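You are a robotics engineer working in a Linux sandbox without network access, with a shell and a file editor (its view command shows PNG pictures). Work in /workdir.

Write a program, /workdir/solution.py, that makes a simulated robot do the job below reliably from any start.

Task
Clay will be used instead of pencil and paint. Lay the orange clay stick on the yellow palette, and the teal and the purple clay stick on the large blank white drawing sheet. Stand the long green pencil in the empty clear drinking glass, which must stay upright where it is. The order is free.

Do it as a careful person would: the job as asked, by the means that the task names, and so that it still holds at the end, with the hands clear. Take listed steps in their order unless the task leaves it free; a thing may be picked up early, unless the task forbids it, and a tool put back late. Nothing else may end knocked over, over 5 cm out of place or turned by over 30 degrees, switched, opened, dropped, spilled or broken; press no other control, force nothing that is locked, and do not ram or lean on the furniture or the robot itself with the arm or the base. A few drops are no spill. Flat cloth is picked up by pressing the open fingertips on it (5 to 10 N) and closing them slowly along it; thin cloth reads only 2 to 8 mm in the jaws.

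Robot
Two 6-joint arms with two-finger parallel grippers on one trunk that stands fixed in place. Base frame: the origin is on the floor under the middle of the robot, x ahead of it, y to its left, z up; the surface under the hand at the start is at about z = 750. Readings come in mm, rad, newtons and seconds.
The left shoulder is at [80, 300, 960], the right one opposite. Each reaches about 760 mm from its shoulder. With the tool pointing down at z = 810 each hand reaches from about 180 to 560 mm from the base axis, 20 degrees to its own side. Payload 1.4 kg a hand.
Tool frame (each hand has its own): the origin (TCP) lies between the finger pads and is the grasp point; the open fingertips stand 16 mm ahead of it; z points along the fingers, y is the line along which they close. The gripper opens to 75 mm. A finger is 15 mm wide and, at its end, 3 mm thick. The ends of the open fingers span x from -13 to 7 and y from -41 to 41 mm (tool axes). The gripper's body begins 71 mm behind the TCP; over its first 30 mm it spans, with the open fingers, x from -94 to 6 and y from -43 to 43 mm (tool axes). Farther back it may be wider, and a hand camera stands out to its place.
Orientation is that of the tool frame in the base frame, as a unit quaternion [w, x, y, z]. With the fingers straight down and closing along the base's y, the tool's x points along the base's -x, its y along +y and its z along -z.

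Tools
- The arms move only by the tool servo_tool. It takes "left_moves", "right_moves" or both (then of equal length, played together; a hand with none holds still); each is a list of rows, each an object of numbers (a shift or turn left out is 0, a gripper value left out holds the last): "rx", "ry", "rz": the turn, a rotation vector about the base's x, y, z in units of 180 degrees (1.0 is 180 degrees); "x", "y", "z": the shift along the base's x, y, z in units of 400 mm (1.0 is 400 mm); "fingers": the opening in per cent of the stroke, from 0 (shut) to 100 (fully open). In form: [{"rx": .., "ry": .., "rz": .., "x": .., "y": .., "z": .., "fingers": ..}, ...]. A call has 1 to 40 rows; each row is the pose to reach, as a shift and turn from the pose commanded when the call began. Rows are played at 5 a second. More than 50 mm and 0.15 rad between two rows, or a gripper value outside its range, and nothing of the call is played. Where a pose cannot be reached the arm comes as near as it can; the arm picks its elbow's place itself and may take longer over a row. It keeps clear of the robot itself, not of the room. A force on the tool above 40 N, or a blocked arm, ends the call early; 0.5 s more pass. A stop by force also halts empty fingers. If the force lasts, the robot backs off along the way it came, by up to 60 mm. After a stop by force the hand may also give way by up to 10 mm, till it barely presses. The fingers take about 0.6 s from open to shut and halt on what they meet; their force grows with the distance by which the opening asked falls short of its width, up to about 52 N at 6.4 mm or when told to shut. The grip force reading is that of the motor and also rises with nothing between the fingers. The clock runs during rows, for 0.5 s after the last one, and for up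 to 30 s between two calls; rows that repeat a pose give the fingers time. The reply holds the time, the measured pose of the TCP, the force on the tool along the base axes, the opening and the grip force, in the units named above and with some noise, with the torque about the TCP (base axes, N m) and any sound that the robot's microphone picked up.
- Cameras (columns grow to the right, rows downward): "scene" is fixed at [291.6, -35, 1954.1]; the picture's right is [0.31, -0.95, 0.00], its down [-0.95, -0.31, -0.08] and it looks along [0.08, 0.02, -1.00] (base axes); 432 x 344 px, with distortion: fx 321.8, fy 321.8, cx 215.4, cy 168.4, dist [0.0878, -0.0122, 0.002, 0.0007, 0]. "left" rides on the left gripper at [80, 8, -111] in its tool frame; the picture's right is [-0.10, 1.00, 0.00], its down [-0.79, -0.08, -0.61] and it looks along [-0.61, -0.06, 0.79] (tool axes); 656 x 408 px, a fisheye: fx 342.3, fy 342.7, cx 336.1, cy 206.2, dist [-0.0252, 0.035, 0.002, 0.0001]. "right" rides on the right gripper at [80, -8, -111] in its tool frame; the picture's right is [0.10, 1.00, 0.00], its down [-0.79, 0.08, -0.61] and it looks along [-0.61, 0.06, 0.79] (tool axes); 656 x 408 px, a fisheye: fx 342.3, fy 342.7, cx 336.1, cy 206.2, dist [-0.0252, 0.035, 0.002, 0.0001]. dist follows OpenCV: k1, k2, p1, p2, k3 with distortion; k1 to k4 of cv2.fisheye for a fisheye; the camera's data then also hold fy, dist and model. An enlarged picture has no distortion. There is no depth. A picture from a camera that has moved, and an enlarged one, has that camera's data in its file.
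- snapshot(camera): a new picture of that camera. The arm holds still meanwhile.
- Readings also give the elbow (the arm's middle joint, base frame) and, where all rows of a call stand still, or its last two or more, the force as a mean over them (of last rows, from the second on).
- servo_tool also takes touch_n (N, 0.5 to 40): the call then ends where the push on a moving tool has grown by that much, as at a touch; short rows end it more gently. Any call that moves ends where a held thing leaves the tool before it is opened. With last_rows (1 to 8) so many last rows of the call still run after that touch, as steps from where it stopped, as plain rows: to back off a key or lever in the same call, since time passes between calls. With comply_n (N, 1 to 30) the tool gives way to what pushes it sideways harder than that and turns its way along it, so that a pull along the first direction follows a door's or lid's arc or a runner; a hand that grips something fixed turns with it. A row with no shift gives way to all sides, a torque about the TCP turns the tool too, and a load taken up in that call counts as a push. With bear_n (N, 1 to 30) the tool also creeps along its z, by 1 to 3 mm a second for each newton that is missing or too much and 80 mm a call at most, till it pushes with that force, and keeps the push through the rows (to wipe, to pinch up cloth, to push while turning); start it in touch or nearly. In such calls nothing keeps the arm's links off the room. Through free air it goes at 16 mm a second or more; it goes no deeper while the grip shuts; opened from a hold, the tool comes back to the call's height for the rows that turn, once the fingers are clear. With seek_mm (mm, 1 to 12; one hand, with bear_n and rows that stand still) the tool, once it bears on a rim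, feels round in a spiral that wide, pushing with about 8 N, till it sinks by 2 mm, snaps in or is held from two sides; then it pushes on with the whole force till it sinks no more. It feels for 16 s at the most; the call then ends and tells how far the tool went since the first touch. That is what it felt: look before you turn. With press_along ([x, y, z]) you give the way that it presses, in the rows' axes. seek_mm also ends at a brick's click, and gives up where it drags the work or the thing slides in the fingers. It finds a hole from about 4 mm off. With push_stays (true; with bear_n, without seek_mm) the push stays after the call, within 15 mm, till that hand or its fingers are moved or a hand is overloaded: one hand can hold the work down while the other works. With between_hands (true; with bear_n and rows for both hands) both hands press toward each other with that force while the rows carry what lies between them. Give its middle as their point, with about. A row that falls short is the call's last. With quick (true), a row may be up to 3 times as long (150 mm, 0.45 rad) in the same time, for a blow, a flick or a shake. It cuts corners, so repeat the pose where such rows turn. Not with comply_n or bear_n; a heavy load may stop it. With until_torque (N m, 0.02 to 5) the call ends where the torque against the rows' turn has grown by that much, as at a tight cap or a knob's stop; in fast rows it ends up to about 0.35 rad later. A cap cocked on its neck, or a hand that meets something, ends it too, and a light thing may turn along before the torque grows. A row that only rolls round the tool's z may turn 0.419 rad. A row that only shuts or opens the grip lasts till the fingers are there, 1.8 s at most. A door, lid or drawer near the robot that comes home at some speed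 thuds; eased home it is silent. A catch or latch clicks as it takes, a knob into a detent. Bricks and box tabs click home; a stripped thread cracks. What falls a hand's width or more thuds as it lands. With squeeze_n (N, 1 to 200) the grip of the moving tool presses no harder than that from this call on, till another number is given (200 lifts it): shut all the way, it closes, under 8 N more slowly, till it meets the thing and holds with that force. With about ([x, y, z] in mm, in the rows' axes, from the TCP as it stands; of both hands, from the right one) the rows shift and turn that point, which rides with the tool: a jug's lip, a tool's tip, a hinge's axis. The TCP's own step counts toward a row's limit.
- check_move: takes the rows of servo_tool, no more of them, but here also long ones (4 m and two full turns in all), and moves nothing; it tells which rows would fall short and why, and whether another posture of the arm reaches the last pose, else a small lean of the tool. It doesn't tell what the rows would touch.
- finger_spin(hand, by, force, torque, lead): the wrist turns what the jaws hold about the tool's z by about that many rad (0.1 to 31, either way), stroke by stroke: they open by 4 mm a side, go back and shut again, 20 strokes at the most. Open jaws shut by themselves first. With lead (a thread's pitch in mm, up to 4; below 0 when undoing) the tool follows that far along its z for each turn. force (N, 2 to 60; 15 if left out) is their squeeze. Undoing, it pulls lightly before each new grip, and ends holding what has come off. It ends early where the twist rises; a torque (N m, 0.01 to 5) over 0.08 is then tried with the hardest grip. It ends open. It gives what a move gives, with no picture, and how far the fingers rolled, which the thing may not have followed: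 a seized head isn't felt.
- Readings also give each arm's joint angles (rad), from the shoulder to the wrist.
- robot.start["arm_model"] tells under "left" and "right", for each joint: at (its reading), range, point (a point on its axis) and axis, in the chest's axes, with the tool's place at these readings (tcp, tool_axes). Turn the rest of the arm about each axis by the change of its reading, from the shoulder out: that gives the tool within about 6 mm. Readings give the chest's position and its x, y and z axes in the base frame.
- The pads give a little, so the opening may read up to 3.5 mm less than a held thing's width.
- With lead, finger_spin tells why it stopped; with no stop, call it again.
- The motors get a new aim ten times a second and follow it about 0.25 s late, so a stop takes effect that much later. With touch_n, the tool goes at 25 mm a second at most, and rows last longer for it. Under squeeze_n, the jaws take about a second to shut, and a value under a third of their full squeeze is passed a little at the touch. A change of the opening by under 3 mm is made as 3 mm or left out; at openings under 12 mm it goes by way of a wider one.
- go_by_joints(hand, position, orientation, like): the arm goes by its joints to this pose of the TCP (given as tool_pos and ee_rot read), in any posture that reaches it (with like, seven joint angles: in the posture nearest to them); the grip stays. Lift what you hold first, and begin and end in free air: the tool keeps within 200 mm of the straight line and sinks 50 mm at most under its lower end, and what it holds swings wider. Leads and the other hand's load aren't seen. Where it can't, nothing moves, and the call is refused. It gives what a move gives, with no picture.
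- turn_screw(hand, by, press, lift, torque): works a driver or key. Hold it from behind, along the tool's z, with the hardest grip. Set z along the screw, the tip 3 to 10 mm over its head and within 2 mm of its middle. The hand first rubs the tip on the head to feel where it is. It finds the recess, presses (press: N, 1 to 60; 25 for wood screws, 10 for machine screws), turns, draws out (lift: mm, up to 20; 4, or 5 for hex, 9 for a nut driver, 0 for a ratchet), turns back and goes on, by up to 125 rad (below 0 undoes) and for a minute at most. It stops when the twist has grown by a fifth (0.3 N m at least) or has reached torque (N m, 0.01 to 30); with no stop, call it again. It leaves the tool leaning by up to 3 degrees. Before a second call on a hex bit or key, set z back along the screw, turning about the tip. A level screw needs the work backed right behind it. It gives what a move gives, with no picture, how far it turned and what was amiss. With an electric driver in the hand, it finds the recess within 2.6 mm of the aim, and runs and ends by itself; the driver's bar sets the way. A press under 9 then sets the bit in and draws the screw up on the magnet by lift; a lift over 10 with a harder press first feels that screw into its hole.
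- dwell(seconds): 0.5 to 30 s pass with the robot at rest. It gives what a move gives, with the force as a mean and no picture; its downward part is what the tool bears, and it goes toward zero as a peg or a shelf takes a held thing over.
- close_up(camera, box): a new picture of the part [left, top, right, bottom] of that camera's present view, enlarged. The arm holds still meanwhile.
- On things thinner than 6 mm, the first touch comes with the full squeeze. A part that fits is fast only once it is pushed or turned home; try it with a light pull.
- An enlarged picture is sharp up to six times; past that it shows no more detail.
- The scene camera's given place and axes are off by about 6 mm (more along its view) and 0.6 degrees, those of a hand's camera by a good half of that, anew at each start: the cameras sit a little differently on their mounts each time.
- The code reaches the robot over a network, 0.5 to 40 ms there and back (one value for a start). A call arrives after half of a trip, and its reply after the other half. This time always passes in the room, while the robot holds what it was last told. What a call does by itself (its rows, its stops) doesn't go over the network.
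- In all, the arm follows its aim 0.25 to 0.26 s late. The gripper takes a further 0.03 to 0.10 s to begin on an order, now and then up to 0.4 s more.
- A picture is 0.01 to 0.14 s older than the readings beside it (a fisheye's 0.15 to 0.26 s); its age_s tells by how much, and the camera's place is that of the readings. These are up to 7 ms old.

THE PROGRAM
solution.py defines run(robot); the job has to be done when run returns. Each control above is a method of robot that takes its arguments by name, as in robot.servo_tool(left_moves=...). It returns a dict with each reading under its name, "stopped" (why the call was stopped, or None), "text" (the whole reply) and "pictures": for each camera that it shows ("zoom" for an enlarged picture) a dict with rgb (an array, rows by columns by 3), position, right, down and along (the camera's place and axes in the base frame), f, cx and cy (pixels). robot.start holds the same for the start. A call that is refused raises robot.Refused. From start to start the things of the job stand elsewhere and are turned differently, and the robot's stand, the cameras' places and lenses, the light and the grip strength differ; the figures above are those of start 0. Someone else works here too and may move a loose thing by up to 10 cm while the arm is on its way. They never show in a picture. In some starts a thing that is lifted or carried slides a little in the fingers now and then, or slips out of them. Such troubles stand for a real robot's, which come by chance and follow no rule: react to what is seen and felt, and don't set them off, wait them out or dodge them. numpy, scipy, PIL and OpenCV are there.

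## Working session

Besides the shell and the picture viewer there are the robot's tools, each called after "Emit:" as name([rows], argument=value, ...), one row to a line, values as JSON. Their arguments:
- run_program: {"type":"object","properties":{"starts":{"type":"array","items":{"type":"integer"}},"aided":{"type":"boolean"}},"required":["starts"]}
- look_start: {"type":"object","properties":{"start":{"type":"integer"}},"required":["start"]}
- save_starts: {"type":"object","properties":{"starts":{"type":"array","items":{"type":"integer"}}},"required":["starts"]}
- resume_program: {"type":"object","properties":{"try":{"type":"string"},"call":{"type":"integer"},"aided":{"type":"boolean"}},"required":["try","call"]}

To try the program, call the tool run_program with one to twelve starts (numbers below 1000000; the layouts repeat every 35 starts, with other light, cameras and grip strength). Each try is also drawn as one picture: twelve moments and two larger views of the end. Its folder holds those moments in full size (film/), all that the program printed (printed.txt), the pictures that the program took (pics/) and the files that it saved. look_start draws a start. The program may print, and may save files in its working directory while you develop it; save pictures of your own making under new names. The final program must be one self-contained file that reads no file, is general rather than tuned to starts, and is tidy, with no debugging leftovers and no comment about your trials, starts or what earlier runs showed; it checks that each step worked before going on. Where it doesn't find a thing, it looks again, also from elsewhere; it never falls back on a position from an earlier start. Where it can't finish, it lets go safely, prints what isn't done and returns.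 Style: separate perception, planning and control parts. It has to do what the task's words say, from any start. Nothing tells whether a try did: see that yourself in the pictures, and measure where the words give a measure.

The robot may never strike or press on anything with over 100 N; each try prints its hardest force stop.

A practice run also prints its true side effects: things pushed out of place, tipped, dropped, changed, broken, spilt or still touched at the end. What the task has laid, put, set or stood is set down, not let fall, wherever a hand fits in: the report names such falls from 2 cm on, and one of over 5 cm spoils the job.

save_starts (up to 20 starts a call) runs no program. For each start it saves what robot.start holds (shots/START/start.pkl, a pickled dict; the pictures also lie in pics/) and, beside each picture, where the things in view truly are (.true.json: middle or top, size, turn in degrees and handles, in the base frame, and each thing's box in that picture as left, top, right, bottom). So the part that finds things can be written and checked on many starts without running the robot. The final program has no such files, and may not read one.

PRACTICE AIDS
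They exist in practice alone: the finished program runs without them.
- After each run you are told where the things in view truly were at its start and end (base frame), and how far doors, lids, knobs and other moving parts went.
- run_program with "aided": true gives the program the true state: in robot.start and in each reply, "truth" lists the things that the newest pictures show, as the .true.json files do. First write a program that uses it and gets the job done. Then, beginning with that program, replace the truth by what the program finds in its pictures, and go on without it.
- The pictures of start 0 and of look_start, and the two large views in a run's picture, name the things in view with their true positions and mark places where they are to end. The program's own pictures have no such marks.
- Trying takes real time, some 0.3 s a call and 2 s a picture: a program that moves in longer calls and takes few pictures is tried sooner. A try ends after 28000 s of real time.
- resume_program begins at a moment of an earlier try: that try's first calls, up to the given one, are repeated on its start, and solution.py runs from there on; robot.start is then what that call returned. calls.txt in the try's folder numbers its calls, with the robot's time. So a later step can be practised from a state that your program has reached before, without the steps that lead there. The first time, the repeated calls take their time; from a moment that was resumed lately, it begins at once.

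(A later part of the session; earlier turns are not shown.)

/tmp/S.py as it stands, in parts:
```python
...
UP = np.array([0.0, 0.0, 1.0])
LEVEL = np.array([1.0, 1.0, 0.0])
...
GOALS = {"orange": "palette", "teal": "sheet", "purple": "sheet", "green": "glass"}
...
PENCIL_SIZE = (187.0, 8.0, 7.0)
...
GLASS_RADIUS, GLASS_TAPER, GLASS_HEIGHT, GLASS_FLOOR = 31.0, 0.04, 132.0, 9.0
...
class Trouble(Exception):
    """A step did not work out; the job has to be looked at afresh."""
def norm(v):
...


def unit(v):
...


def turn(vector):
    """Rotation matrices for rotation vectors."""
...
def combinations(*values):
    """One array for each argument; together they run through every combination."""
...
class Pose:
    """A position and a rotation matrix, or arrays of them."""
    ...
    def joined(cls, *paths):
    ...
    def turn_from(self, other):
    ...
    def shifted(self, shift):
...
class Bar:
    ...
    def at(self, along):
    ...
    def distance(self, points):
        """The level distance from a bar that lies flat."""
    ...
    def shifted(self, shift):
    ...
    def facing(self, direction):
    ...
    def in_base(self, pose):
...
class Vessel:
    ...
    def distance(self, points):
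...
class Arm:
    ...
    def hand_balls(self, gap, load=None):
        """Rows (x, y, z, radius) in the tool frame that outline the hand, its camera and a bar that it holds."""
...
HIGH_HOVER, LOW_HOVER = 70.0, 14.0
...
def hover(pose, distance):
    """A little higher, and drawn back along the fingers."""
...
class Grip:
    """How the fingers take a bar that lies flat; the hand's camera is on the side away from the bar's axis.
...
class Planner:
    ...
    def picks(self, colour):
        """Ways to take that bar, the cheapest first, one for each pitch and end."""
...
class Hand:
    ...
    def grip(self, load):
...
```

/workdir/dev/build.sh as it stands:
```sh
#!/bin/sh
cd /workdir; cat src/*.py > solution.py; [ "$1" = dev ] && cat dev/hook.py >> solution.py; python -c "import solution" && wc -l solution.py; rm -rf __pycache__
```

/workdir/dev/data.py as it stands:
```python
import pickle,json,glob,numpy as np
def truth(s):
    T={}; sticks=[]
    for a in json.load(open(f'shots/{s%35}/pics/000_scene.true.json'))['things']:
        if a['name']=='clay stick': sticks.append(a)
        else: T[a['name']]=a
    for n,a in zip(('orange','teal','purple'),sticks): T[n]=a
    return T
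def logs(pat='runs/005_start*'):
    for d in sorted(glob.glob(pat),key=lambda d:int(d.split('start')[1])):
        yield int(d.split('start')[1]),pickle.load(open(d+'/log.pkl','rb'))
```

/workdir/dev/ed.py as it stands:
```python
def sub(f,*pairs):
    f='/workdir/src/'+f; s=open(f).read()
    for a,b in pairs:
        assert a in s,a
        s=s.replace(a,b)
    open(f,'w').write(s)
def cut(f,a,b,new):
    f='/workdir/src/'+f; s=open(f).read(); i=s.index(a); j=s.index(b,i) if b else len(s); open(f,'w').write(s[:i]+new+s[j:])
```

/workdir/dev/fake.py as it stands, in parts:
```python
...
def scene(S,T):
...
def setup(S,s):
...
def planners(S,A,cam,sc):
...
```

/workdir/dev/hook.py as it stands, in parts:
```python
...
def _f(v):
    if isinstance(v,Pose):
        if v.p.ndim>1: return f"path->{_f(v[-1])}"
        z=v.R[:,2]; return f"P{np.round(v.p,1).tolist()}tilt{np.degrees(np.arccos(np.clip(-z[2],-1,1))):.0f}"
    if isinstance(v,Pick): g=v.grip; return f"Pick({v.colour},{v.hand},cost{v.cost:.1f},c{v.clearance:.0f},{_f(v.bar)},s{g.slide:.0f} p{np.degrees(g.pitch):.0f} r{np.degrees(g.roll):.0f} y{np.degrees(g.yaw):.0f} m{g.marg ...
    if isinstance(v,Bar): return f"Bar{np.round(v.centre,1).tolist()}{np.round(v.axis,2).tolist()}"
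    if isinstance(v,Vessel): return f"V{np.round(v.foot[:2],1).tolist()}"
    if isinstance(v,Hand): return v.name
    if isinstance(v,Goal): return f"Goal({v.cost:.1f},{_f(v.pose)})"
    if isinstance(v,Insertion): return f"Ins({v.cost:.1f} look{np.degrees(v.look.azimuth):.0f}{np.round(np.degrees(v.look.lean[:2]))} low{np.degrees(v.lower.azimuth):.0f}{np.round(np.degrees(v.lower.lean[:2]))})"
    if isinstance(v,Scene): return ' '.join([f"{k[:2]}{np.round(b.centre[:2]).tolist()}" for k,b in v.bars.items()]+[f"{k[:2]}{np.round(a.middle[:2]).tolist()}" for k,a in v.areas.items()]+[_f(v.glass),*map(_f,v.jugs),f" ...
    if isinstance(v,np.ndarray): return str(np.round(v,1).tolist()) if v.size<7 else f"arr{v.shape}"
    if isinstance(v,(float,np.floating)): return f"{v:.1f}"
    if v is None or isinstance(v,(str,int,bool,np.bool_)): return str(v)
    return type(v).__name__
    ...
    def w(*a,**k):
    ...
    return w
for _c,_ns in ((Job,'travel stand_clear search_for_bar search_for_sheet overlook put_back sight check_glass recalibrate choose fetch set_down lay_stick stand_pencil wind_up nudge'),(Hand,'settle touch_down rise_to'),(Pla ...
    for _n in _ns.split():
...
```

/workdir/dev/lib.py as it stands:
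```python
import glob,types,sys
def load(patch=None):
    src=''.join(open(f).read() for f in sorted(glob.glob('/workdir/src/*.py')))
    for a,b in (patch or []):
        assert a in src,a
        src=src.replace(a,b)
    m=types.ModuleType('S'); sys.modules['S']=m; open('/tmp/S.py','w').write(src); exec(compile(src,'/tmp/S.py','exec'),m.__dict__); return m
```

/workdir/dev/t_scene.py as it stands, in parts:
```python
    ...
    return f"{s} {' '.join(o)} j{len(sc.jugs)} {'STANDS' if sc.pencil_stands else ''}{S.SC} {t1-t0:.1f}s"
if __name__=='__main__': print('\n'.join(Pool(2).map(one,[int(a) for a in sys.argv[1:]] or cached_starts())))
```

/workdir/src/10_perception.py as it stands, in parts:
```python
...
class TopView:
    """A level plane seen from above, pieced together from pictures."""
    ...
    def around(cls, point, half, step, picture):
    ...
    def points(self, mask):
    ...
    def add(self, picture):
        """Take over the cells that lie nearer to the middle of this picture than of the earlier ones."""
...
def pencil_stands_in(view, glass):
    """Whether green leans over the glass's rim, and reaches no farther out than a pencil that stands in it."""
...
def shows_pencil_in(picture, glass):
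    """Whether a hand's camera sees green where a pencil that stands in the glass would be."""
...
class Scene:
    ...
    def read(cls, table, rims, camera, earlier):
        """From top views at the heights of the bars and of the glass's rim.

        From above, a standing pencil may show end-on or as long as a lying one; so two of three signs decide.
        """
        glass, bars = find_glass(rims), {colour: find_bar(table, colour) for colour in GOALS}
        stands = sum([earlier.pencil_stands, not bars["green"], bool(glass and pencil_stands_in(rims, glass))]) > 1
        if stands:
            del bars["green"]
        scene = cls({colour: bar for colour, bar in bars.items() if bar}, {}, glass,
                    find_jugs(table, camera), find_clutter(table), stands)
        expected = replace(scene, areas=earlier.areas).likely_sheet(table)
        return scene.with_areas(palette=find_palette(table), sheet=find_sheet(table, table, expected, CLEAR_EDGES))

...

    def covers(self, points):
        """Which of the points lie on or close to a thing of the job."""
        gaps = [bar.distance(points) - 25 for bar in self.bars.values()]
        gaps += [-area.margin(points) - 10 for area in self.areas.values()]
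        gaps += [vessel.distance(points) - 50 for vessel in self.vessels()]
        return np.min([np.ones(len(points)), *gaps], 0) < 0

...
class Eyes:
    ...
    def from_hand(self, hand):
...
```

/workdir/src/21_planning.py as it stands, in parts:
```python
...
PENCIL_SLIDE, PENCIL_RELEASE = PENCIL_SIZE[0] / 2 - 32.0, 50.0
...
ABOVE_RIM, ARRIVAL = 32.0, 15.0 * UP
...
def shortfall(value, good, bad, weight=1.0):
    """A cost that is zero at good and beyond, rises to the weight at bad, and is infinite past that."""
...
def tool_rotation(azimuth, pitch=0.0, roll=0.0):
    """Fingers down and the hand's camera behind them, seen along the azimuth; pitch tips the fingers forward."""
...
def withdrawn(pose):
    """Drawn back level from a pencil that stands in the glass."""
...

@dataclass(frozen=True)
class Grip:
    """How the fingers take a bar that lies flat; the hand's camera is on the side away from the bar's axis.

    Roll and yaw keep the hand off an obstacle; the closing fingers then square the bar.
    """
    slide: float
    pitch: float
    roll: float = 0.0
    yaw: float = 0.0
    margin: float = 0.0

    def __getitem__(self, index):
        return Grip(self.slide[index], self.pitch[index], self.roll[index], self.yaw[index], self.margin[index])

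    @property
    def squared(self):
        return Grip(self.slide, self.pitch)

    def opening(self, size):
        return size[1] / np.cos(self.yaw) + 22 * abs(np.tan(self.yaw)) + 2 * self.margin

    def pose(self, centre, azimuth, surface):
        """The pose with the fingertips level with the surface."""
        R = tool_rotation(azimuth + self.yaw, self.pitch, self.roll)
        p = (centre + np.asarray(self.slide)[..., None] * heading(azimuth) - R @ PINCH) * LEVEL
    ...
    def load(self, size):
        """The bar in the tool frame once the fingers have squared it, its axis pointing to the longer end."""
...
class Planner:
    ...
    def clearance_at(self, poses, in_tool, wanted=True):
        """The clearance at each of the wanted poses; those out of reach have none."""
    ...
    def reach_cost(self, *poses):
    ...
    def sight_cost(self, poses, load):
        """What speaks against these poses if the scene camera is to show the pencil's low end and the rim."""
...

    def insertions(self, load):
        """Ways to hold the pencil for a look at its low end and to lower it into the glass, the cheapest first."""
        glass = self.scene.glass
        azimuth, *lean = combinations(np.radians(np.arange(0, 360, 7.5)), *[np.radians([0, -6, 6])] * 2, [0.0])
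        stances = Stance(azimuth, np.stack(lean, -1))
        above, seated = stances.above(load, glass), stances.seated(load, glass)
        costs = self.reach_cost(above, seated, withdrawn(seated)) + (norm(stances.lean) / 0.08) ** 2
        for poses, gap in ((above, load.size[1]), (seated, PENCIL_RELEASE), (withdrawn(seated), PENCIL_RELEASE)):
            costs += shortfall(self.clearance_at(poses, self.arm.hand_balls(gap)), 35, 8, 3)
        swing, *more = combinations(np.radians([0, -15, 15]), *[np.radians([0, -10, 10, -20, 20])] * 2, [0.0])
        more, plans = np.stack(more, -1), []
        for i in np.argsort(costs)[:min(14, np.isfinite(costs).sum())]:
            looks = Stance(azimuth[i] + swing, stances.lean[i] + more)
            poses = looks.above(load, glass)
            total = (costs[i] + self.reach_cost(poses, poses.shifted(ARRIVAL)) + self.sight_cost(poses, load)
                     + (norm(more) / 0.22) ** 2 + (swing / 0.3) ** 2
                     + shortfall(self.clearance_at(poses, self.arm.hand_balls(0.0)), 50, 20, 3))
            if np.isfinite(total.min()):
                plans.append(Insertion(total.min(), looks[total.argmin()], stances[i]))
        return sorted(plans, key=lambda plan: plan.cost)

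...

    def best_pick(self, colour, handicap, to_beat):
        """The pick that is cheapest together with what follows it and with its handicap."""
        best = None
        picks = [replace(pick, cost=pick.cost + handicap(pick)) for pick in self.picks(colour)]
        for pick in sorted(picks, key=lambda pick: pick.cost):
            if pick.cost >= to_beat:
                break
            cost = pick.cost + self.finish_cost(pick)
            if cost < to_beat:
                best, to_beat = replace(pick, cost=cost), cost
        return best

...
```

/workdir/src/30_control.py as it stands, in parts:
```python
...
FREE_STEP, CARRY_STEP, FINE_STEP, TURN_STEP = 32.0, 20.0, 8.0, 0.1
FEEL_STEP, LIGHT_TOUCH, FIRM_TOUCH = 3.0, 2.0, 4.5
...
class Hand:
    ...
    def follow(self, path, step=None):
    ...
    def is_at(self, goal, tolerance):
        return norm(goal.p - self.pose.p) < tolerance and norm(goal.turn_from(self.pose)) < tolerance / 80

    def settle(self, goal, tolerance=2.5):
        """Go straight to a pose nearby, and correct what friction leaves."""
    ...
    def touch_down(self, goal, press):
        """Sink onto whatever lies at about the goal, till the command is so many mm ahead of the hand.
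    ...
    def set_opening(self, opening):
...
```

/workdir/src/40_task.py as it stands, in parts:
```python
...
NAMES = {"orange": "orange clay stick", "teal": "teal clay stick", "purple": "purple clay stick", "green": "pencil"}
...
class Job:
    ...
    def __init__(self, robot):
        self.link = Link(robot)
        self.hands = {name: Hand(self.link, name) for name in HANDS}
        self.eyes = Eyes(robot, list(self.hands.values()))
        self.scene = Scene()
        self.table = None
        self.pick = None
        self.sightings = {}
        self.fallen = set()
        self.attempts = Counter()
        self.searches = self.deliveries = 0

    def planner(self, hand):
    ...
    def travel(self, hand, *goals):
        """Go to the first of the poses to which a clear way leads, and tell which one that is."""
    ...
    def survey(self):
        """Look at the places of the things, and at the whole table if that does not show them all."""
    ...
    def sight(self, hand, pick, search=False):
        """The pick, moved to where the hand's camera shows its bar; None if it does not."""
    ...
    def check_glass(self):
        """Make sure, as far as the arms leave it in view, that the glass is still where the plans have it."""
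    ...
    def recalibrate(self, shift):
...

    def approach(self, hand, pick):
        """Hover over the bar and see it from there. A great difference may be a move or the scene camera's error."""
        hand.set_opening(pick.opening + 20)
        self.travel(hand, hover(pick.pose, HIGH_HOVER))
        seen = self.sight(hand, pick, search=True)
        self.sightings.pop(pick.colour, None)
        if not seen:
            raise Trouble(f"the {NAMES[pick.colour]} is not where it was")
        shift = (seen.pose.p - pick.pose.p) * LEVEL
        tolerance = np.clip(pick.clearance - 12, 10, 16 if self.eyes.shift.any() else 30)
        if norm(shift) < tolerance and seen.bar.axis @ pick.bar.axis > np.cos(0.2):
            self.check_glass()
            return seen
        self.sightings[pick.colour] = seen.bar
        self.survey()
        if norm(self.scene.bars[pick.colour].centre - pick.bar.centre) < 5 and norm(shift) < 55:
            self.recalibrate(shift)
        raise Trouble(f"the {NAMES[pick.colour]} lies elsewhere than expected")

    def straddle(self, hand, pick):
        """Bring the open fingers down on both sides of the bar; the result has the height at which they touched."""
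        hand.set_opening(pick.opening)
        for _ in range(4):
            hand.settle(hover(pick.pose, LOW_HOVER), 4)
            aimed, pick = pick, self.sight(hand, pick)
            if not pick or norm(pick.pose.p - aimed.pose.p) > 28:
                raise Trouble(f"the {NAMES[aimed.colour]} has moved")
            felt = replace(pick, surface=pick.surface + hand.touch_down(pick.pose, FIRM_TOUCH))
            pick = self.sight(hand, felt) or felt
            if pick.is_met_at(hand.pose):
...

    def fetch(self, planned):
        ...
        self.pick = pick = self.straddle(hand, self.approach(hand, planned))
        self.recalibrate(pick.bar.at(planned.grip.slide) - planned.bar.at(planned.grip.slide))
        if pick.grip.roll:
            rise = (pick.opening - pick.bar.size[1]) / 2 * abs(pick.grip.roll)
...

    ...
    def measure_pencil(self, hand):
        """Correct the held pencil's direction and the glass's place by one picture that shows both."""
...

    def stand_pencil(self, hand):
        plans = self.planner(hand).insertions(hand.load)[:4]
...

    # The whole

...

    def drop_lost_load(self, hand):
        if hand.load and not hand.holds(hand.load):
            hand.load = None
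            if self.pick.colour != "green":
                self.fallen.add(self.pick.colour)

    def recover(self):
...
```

```bash
cd /workdir && cp -r src /tmp/src_012 && python - <<'E'
import sys; sys.path.insert(0,'dev')
from ed import *
cut('21_planning.py','@dataclass(frozen=True)\nclass Stance','@dataclass(frozen=True)\nclass Goal','''@dataclass(frozen=True)
class Insertion:
    """How a held pencil goes into the glass: the hand's turn round it, and its lean as a rotation vector.

    Above the glass, swing and tilt are added to these; they fade as the pencil sinks.
    """
    azimuth: np.ndarray
    lean: np.ndarray
    swing: np.ndarray = 0.0
    tilt: np.ndarray = 0.0

    def __getitem__(self, index):
        return Insertion(self.azimuth[index], self.lean[index], self.swing[index], self.tilt[index])

    def pose(self, load, glass, share):
        """The hand's pose at that share of the way from above the rim to the glass's floor."""
        depth = share * (ABOVE_RIM + glass.height - GLASS_FLOOR) - ABOVE_RIM
        lean, across = self.lean + (1 - share) * self.tilt, unit(np.cross(load.axis, [0.0, 1.0, 0.0]))
        R = (turn(lean) @ tool_rotation(self.azimuth + (1 - share) * self.swing)
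             @ np.array([np.cross(across, load.axis), across, load.axis]))
        low_end = glass.rim - depth * UP - np.cross(lean, 0.4 * max(depth, 0) * UP)
        return Pose(low_end - R @ load.at(load.size[0] / 2), R)


''')
cut('21_planning.py','    def insertions(','    def best_pick','''    def seats(self, load):
        """The ways to hold a pencil that stands on the glass's floor, and their costs."""
        azimuth, *lean = combinations(np.radians(np.arange(0, 360, 7.5)), *[np.radians([0, -6, 6])] * 2, [0.0])
        seats = Insertion(azimuth, np.stack(lean, -1))
        seated = seats.pose(load, self.scene.glass, 1.0)
        costs = self.reach_cost(seated, withdrawn(seated)) + (norm(seats.lean) / 0.08) ** 2
        for poses in (seated, withdrawn(seated)):
            costs += shortfall(self.clearance_at(poses, self.arm.hand_balls(PENCIL_RELEASE)), 35, 8, 3)
        return seats, costs

    def insertions(self, load):
        """Pairs of cost and way to bring the pencil into the glass, the cheapest first."""
        glass, (seats, costs) = self.scene.glass, self.seats(load)
        index, swing, *tilt = combinations(np.argsort(costs)[:80], np.radians([0, -15, 15]),
                                           *[np.radians([0, -10, 10, -20, 20])] * 2, [0.0])
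        ways = Insertion(seats.azimuth[index], seats.lean[index], swing, np.stack(tilt, -1))
        above = ways.pose(load, glass, 0.0)
        costs = (costs[index] + self.reach_cost(above, above.shifted(ARRIVAL), ways.pose(load, glass, 0.5))
                 + (norm(ways.tilt) / 0.22) ** 2 + (swing / 0.3) ** 2)
        best = np.argsort(costs)[:600]
        ways, above = ways[best], above[best]
        costs = (costs[best] + self.sight_cost(above, load)
                 + shortfall(self.clearance_at(above, self.arm.hand_balls(0.0)), 50, 20, 3))
        return [(costs[i], ways[i]) for i in np.argsort(costs) if np.isfinite(costs[i])]

    def finish_cost(self, pick):
        """What it costs to bring the bar to its goal after this pick."""
        if pick.colour == "green":
            return min((cost for cost, _ in self.insertions(pick.grip.load(pick.bar.size))), default=np.inf)
        spot = self.spot(pick, self.scene.areas[GOALS[pick.colour]])
        return spot.cost if spot else np.inf

''')
E
cat > dev/t_pen.py <<'E'
import sys,time; sys.path.insert(0,'dev')
import lib,fake,numpy as np
from data import truth
from multiprocessing import Pool
S=lib.load()
def one(s):
    st,A,cam=fake.setup(S,s); o=[]; t0=time.time()
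    for sh in ((0,0,0),(22,0,0),(15,20,0),(15,-20,0)):
        sc=fake.scene(S,truth(s)).shifted(np.array(sh,float)); sc=S.replace(sc,bars={'green':sc.bars['green']}); P=fake.planners(S,A,cam,sc); best=None
        for h in S.HANDS: best=P[h].best_pick('green',lambda p:0,best.cost if best else np.inf) or best
        if best:
            g=best.grip; f=[P[best.hand].finish_cost(S.replace(best,grip=S.replace(g,slide=g.slide+d))) for d in (-6,6)]
            o.append(f"{best.hand[0]} {best.cost:4.1f} c{best.clearance:2.0f} p{np.degrees(g.pitch):.0f} r{np.degrees(g.roll):.0f} s{g.slide:.0f} f{max(f):.0f}".ljust(32))
        else: o.append('NONE'.ljust(32))
    return f'{s:2} '+''.join(o)+f'{(time.time()-t0)/4:.1f}'
if __name__=='__main__': print('\n'.join(Pool(2).map(one,eval(sys.argv[1]))))
E
python dev/t_pen.py "[0,1,2,5,6,7,9,10,13,17,18,19,20,23,26,27,29,31,32,33]"
```

```text
 0 r 12.8 c25 p40 r0 s-62 f7       r 13.0 c25 p40 r0 s-62 f7       r 12.6 c25 p40 r0 s-62 f7       r 12.7 c37 p32 r-7 s-62 f7      2.3
 1 l 21.3 c16 p12 r0 s-62 finf     l 13.8 c38 p12 r0 s-62 finf     l 14.0 c31 p12 r0 s-62 finf     l 15.0 c31 p12 r0 s-62 f13      1.2
 2 r  5.4 c46 p-12 r-7 s62 f2      r  9.1 c46 p-12 r-7 s62 f2      r 16.7 c36 p-12 r-13 s62 f2     r  5.2 c46 p-12 r-7 s62 f2      1.3
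 5 r 12.2 c34 p40 r-7 s-62 f5      r 12.9 c34 p40 r-7 s-62 f6      r 12.1 c34 p40 r-7 s-62 f5      r 13.4 c34 p40 r-7 s-62 f6      1.3
 6 r 18.6 c16 p40 r-7 s-62 f5      r 18.7 c16 p40 r-7 s-62 f5      r 19.2 c16 p40 r-7 s-62 f6      r 18.6 c16 p40 r-7 s-62 f5      1.2
 7 r  7.8 c72 p40 r0 s-62 f8       r 11.7 c66 p32 r0 s-62 f12      r  9.3 c72 p40 r0 s-62 f10      r 12.3 c72 p40 r0 s-62 f11      2.1
 9 l  7.4 c56 p0 r7 s62 f2         r 11.1 c87 p40 r0 s-62 f11      l  6.0 c71 p-12 r7 s62 f2       r  8.7 c87 p40 r0 s-62 f9       1.7
10 r  6.1 c46 p32 r0 s-62 f5       r  7.8 c46 p32 r0 s-62 f7       r  7.8 c46 p40 r0 s-62 f6       r  6.5 c46 p40 r0 s-62 f5       1.7
13 l  8.4 c65 p-12 r7 s62 f3       l 11.9 c59 p-24 r7 s62 f6       l  9.3 c69 p-12 r7 s62 f3       r 15.3 c75 p32 r0 s-62 f15      1.5
17 r  7.4 c90 p40 r0 s-62 f7       r 10.0 c77 p32 r0 s-62 f10      r  8.6 c90 p40 r0 s-62 f9       r  9.4 c90 p40 r0 s-62 f9       1.7
18 r  8.1 c34 p-24 r0 s62 f2       r  9.0 c34 p-24 r0 s62 f2       r  7.6 c34 p-24 r0 s62 f2       r 16.1 c17 p40 r7 s-62 f5       1.0
19 r  8.0 c94 p40 r0 s-62 f7       r  8.4 c95 p40 r0 s-62 f8       r  8.6 c99 p40 r0 s-62 f8       r  7.8 c85 p32 r0 s-62 f8       1.6
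20 r  8.4 c69 p32 r0 s-62 f8       r 11.1 c69 p32 r0 s-62 f11      r 12.3 c83 p40 r0 s-62 f12      l  7.3 c75 p-24 r0 s62 f3       1.6
23 r  9.9 c28 p40 r0 s-62 f6       r  9.9 c28 p40 r0 s-62 f6       r  9.5 c28 p40 r0 s-62 f6       r 12.1 c28 p40 r0 s-62 f8       0.8
26 r 16.5 c29 p40 r-7 s-62 f8      r 16.5 c29 p40 r-7 s-62 f9      r 15.9 c29 p40 r-7 s-62 f9      r 16.3 c29 p40 r-7 s-62 f8      1.1
27 r  5.7 c97 p40 r0 s-62 f5       r  6.2 c106 p40 r0 s-62 f5      r  5.5 c106 p40 r0 s-62 f5      r  6.6 c106 p40 r0 s-62 f6      1.9
29 r  5.9 c35 p40 r0 s-62 f3       r  4.6 c35 p40 r0 s-62 f2       r  5.2 c35 p40 r0 s-62 f3       r  4.9 c35 p40 r0 s-62 f3       1.2
31 r 11.4 c30 p40 r-7 s-62 f5      r 12.0 c30 p40 r-7 s-62 f5      l  9.9 c34 p0 r7 s62 f2         r 11.5 c30 p40 r-7 s-62 f5      1.7
32 r  4.1 c88 p-24 r0 s62 f2       r  5.0 c88 p-24 r0 s62 f2       r  3.9 c88 p-24 r0 s62 f2       r  5.7 c88 p-24 r0 s62 f2       1.9
33 l  5.0 c65 p-24 r0 s62 f4       l  7.2 c68 p-12 r-7 s62 f3      l  6.3 c76 p-12 r-7 s62 f3      l  8.3 c67 p-12 r-7 s62 f4      1.7
```

```bash
cd /workdir && cat > /tmp/c.py <<'E'
import sys,time; sys.path.insert(0,'dev')
import lib,fake,numpy as np
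from data import truth
S=lib.load()
s=1; st,A,cam=fake.setup(S,s); sc=fake.scene(S,truth(s)); sc=S.replace(sc,bars={'green':sc.bars['green']}); P=fake.planners(S,A,cam,sc)
print(sc.bars['green'],sc.glass)
for h in S.HANDS:
  for p in P[h].picks('green'):
    g=p.grip; print(h,f"{p.cost:.1f} c{p.clearance:.0f} p{np.degrees(g.pitch):.0f} r{np.degrees(g.roll):.0f} s{g.slide:.0f}",p.bar.axis.round(1),[round(float(P[h].finish_cost(S.replace(p,grip=S.replace(g,slide=g.slide+d)))),1) for d in (-6,-3,0,3,6)])
for pitch in (-24,-12,0,12,22,32,40):
  for sl in (-67,-61,-55,55,61,67):
    load=S.Grip(sl,np.radians(pitch)).load(S.PENCIL_SIZE); w=S.Insertion(np.array(0.),np.zeros(3)); pose=w.pose(load,sc.glass,1.0); b=A['left'].hand_balls(50); c=pose.p+b[:,:3]@pose.R.T
    print(f"{(sc.glass.distance(c)-b[:,3]).min():6.0f}",end='')
  print('  pitch',pitch)
E
python /tmp/c.py
```

```text
Bar(centre=array([375., 179., 753.]), axis=array([0.99862953, 0.05233596, 0.        ]), size=(187.0, 8.0, 7.0)) Vessel(foot=array([509., 247., 750.]), radius=31.0, height=132.0, taper=0.04)
left 0.2 c44 p0 r0 s-62 [1.  0.1 0. ] [inf, inf, inf, inf, inf]
left 0.9 c43 p-12 r0 s-62 [1.  0.1 0. ] [inf, inf, inf, inf, inf]
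left 6.7 c22 p40 r0 s62 [1.  0.1 0. ] [inf, inf, inf, inf, inf]
left 8.3 c16 p12 r0 s-62 [1.  0.1 0. ] [11.9, 12.4, 13.0, 13.6, inf]
left 11.7 c40 p-24 r7 s-62 [1.  0.1 0. ] [inf, inf, inf, inf, inf]
left 13.1 c7 p32 r0 s62 [1.  0.1 0. ] [inf, inf, inf, inf, inf]
left 24.0 c13 p22 r13 s62 [1.  0.1 0. ] [inf, inf, inf, inf, inf]
left 28.1 c8 p12 r13 s62 [1.  0.1 0. ] [inf, inf, inf, inf, inf]
left 32.6 c5 p0 r13 s62 [1.  0.1 0. ] [4.3, 3.8, 3.3, 3.0, 2.7]
right 17.0 c47 p0 r13 s-62 [1.  0.1 0. ] [inf, inf, inf, inf, inf]
right 21.9 c23 p32 r13 s62 [1.  0.1 0. ] [inf, inf, inf, inf, inf]
right 22.6 c34 p40 r13 s62 [1.  0.1 0. ] [inf, inf, inf, inf, inf]
right 27.1 c18 p12 r13 s-62 [1.  0.1 0. ] [inf, inf, inf, inf, inf]
    -1    -0    -0    14    20    26  pitch -24
     4     3     4    15    21    27  pitch -12
     9     7     6    16    22    27  pitch 0
    18    15     9    11    16    22  pitch 12
    24    18    12     7    12    18  pitch 22
    26    20    14     4     8    14  pitch 32
    27    21    15     1     6     8  pitch 40
```

```bash
cd /workdir && python - <<'E'
import sys; sys.path.insert(0,'dev')
from ed import *
sub('30_control.py',
('''        return norm(goal.p - self.pose.p) < tolerance and norm(goal.turn_from(self.pose)) < tolerance / 80
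''','''        lever = max(norm(self.load.points()).max(), 80.0) if self.load else 80.0
        return norm(goal.p - self.pose.p) < tolerance and norm(goal.turn_from(self.pose)) < tolerance / lever
'''))
sub('10_perception.py',
('''        From above, a standing pencil may show end-on or as long as a lying one; so two of three signs decide.
''','''        From above, a standing pencil may show end-on or as long as a lying one; so what is known of it counts too.
'''),
('''        stands = sum([earlier.pencil_stands, not bars["green"], bool(glass and pencil_stands_in(rims, glass))]) > 1
''','''        stands = earlier.pencil_stands and (not bars["green"] or pencil_stands_in(rims, glass or earlier.glass))
'''))
cut('40_task.py','    def approach(','    def straddle','''    def approach(self, hand, pick):
        """Hover over the bar and see it from there. A great difference may be a move or an error of the cameras."""
        hand.set_opening(pick.opening + 20)
        for _ in range(3):
            self.travel(hand, hover(pick.pose, HIGH_HOVER))
            seen = self.sight(hand, pick, search=True)
            self.sightings.pop(pick.colour, None)
            if not seen:
                break
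            shift = (seen.pose.p - pick.pose.p) * LEVEL
            tolerance = np.clip(pick.clearance - 12, 10, 20 if self.eyes.shift.any() else 30)
            if norm(shift) < tolerance and seen.bar.axis @ pick.bar.axis > np.cos(0.2):
                self.check_glass()
                return seen
            self.sightings[pick.colour], glass = seen.bar, self.scene.glass
            self.survey()
            again = self.scene.bars[pick.colour]
            if norm(again.centre - pick.bar.centre) > 5 or norm(shift) > 55 or norm(self.scene.glass.foot - glass.foot) > 5:
                break
            self.recalibrate(shift)
            pick = replace(pick, bar=again.facing(pick.bar.axis).shifted(shift))
        raise Trouble(f"the {NAMES[pick.colour]} or the glass is not where it was")

''')
sub('40_task.py',
('''        self.recalibrate(pick.bar.at(planned.grip.slide) - planned.bar.at(planned.grip.slide))
''','''        surveyed = self.scene.bars[pick.colour].facing(pick.bar.axis)
        self.recalibrate(pick.bar.at(pick.grip.slide) - surveyed.at(pick.grip.slide))
'''),
('self.fallen = set()','self.to_redo = set()'),('self.fallen','self.to_redo'),
('''            if self.pick.colour != "green":
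                self.to_redo.add(self.pick.colour)
''','''            self.to_redo.add(self.pick.colour)
            if self.pick.colour == "green":
                self.scene = replace(self.scene, pencil_stands=True)
'''),
('''    def drop_lost_load(self, hand):
''','''    def drop_lost_load(self, hand):
        """What has slipped is to be put down anew. A lost pencil may be in the glass till it is seen to lie."""
'''))
cut('40_task.py','    def stand_pencil(','    # The whole','''    def aim_pencil(self, hand):
        """Bring the pencil's low end over the middle of the glass; the result is the way into it."""
        ways = [way for _, way in self.planner(hand).insertions(hand.load)[:60:15]]
        self.check_glass()
        way = ways[self.travel(hand, *(way.pose(hand.load, self.scene.glass, 0.0).shifted(ARRIVAL) for way in ways))]
        for _ in range(5):
            hand.settle(way.pose(hand.load, self.scene.glass, 0.0), 4)
            self.measure_pencil(hand)
            if norm((hand.load.in_base(hand.pose).at(PENCIL_SIZE[0] / 2) - self.scene.glass.rim) * LEVEL) < 8.5:
                return way
        raise Trouble("the pencil does not come to rest over the glass")

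    def stand_pencil(self, hand):
        way = self.aim_pencil(hand)
        *steps, seated = (way.pose(hand.load, self.scene.glass, share) for share in (0.0, 0.35, 0.7, 1.0))
        try:
            for step in steps:
                hand.settle(step, 5)
            if hand.touch_down(seated, LIGHT_TOUCH) > 25:
                raise Trouble("the pencil does not reach the bottom of the glass")
        except Trouble:
            self.drop_lost_load(hand)
            hand.follow(Pose.joined(steps[0], *(step for step in steps if step.p[2] > hand.pose.p[2]))[::-1], FINE_STEP)
            raise
        hand.set_opening(PENCIL_RELEASE)
        self.scene = replace(self.scene, pencil_stands=True)
        hand.follow(withdrawn(hand.pose), FINE_STEP)
        if not shows_pencil_in(self.eyes.from_hand(hand), self.scene.glass):
            self.to_redo.add("green")
            raise Trouble("the pencil is not to be seen in the glass")

''')
s=open('dev/hook.py').read()
s=s.replace('''f"Ins({v.cost:.1f} look{np.degrees(v.look.azimuth):.0f}{np.round(np.degrees(v.look.lean[:2]))} low{np.degrees(v.lower.azimuth):.0f}{np.round(np.degrees(v.lower.lean[:2]))})"''',
'''f"Ins(az{np.degrees(v.azimuth):.0f} lean{np.round(np.degrees(v.lean[:2]))} swing{np.degrees(v.swing):.0f} tilt{np.round(np.degrees(v.tilt[:2]))})"''').replace('stand_pencil wind_up','stand_pencil aim_pencil wind_up')
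open('dev/hook.py','w').write(s)
E
dev/build.sh dev; grep -n "glass" src/40_task.py | sed -n 1,12p
```

```text
1812 solution.py
113:    def check_glass(self):
114:        """Make sure, as far as the arms leave it in view, that the glass is still where the plans have it."""
115:        glass = self.scene.glass
116:        view = TopView.around(glass.rim, 150, 1.0, self.eyes.close_up(glass.rim, 4))
117:        found = find_glass(view)
118:        if norm(found.foot - glass.foot) > 12 if found else view.sees(glass.rim_points()).mean() > 0.9:
119:            raise Trouble("the glass is not where it was")
134:        """The pencil comes last, as it makes the glass a bigger obstacle; what has failed often is put off too."""
157:                self.check_glass()
159:            self.sightings[pick.colour], glass = seen.bar, self.scene.glass
162:            if norm(again.centre - pick.bar.centre) > 5 or norm(shift) > 55 or norm(self.scene.glass.foot - glass.foot) > 5:
166:        raise Trouble(f"the {NAMES[pick.colour]} or the glass is not where it was")
```

```bash
cd /workdir && python - <<'E'
import sys; sys.path.insert(0,'dev')
from ed import *
sub('40_task.py',
('''            self.sightings[pick.colour], glass = seen.bar, self.scene.glass
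            self.survey()
            again = self.scene.bars[pick.colour]
            if norm(again.centre - pick.bar.centre) > 5 or norm(shift) > 55 or norm(self.scene.glass.foot - glass.foot) > 5:
                break
            self.recalibrate(shift)
            pick = replace(pick, bar=again.facing(pick.bar.axis).shifted(shift))
        raise Trouble(f"the {NAMES[pick.colour]} or the glass is not where it was")
''','''            self.sightings[pick.colour], before = seen.bar, self.scene
            self.survey()
            if norm(shift) > 55 or not self.scene.agrees_with(before):
                break
            self.recalibrate(shift)
            pick = replace(pick, bar=seen.bar)
        raise Trouble(f"things round the {NAMES[pick.colour]} are not where they were")
'''),
('''        glass = self.scene.glass
        view = TopView.around(glass.rim, 150, 1.0''','''        glass = self.scene.glass
        if not glass:
            return
        view = TopView.around(glass.rim, 150, 1.0'''))
sub('10_perception.py',
('''    def covers(self, points):''','''    def agrees_with(self, other):
        """Whether the bars and the glass that both scenes know of are at the same places."""
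        pairs = [(bar.points(), other.bars[colour].facing(bar.axis).points())
                 for colour, bar in self.bars.items() if colour in other.bars]
        pairs += [(self.glass.foot, other.glass.foot)] if self.glass and other.glass else []
        return all(np.max(norm(mine - theirs)) < 6 for mine, theirs in pairs)

    def covers(self, points):'''))
E
dev/build.sh dev
```

```text
1820 solution.py
```

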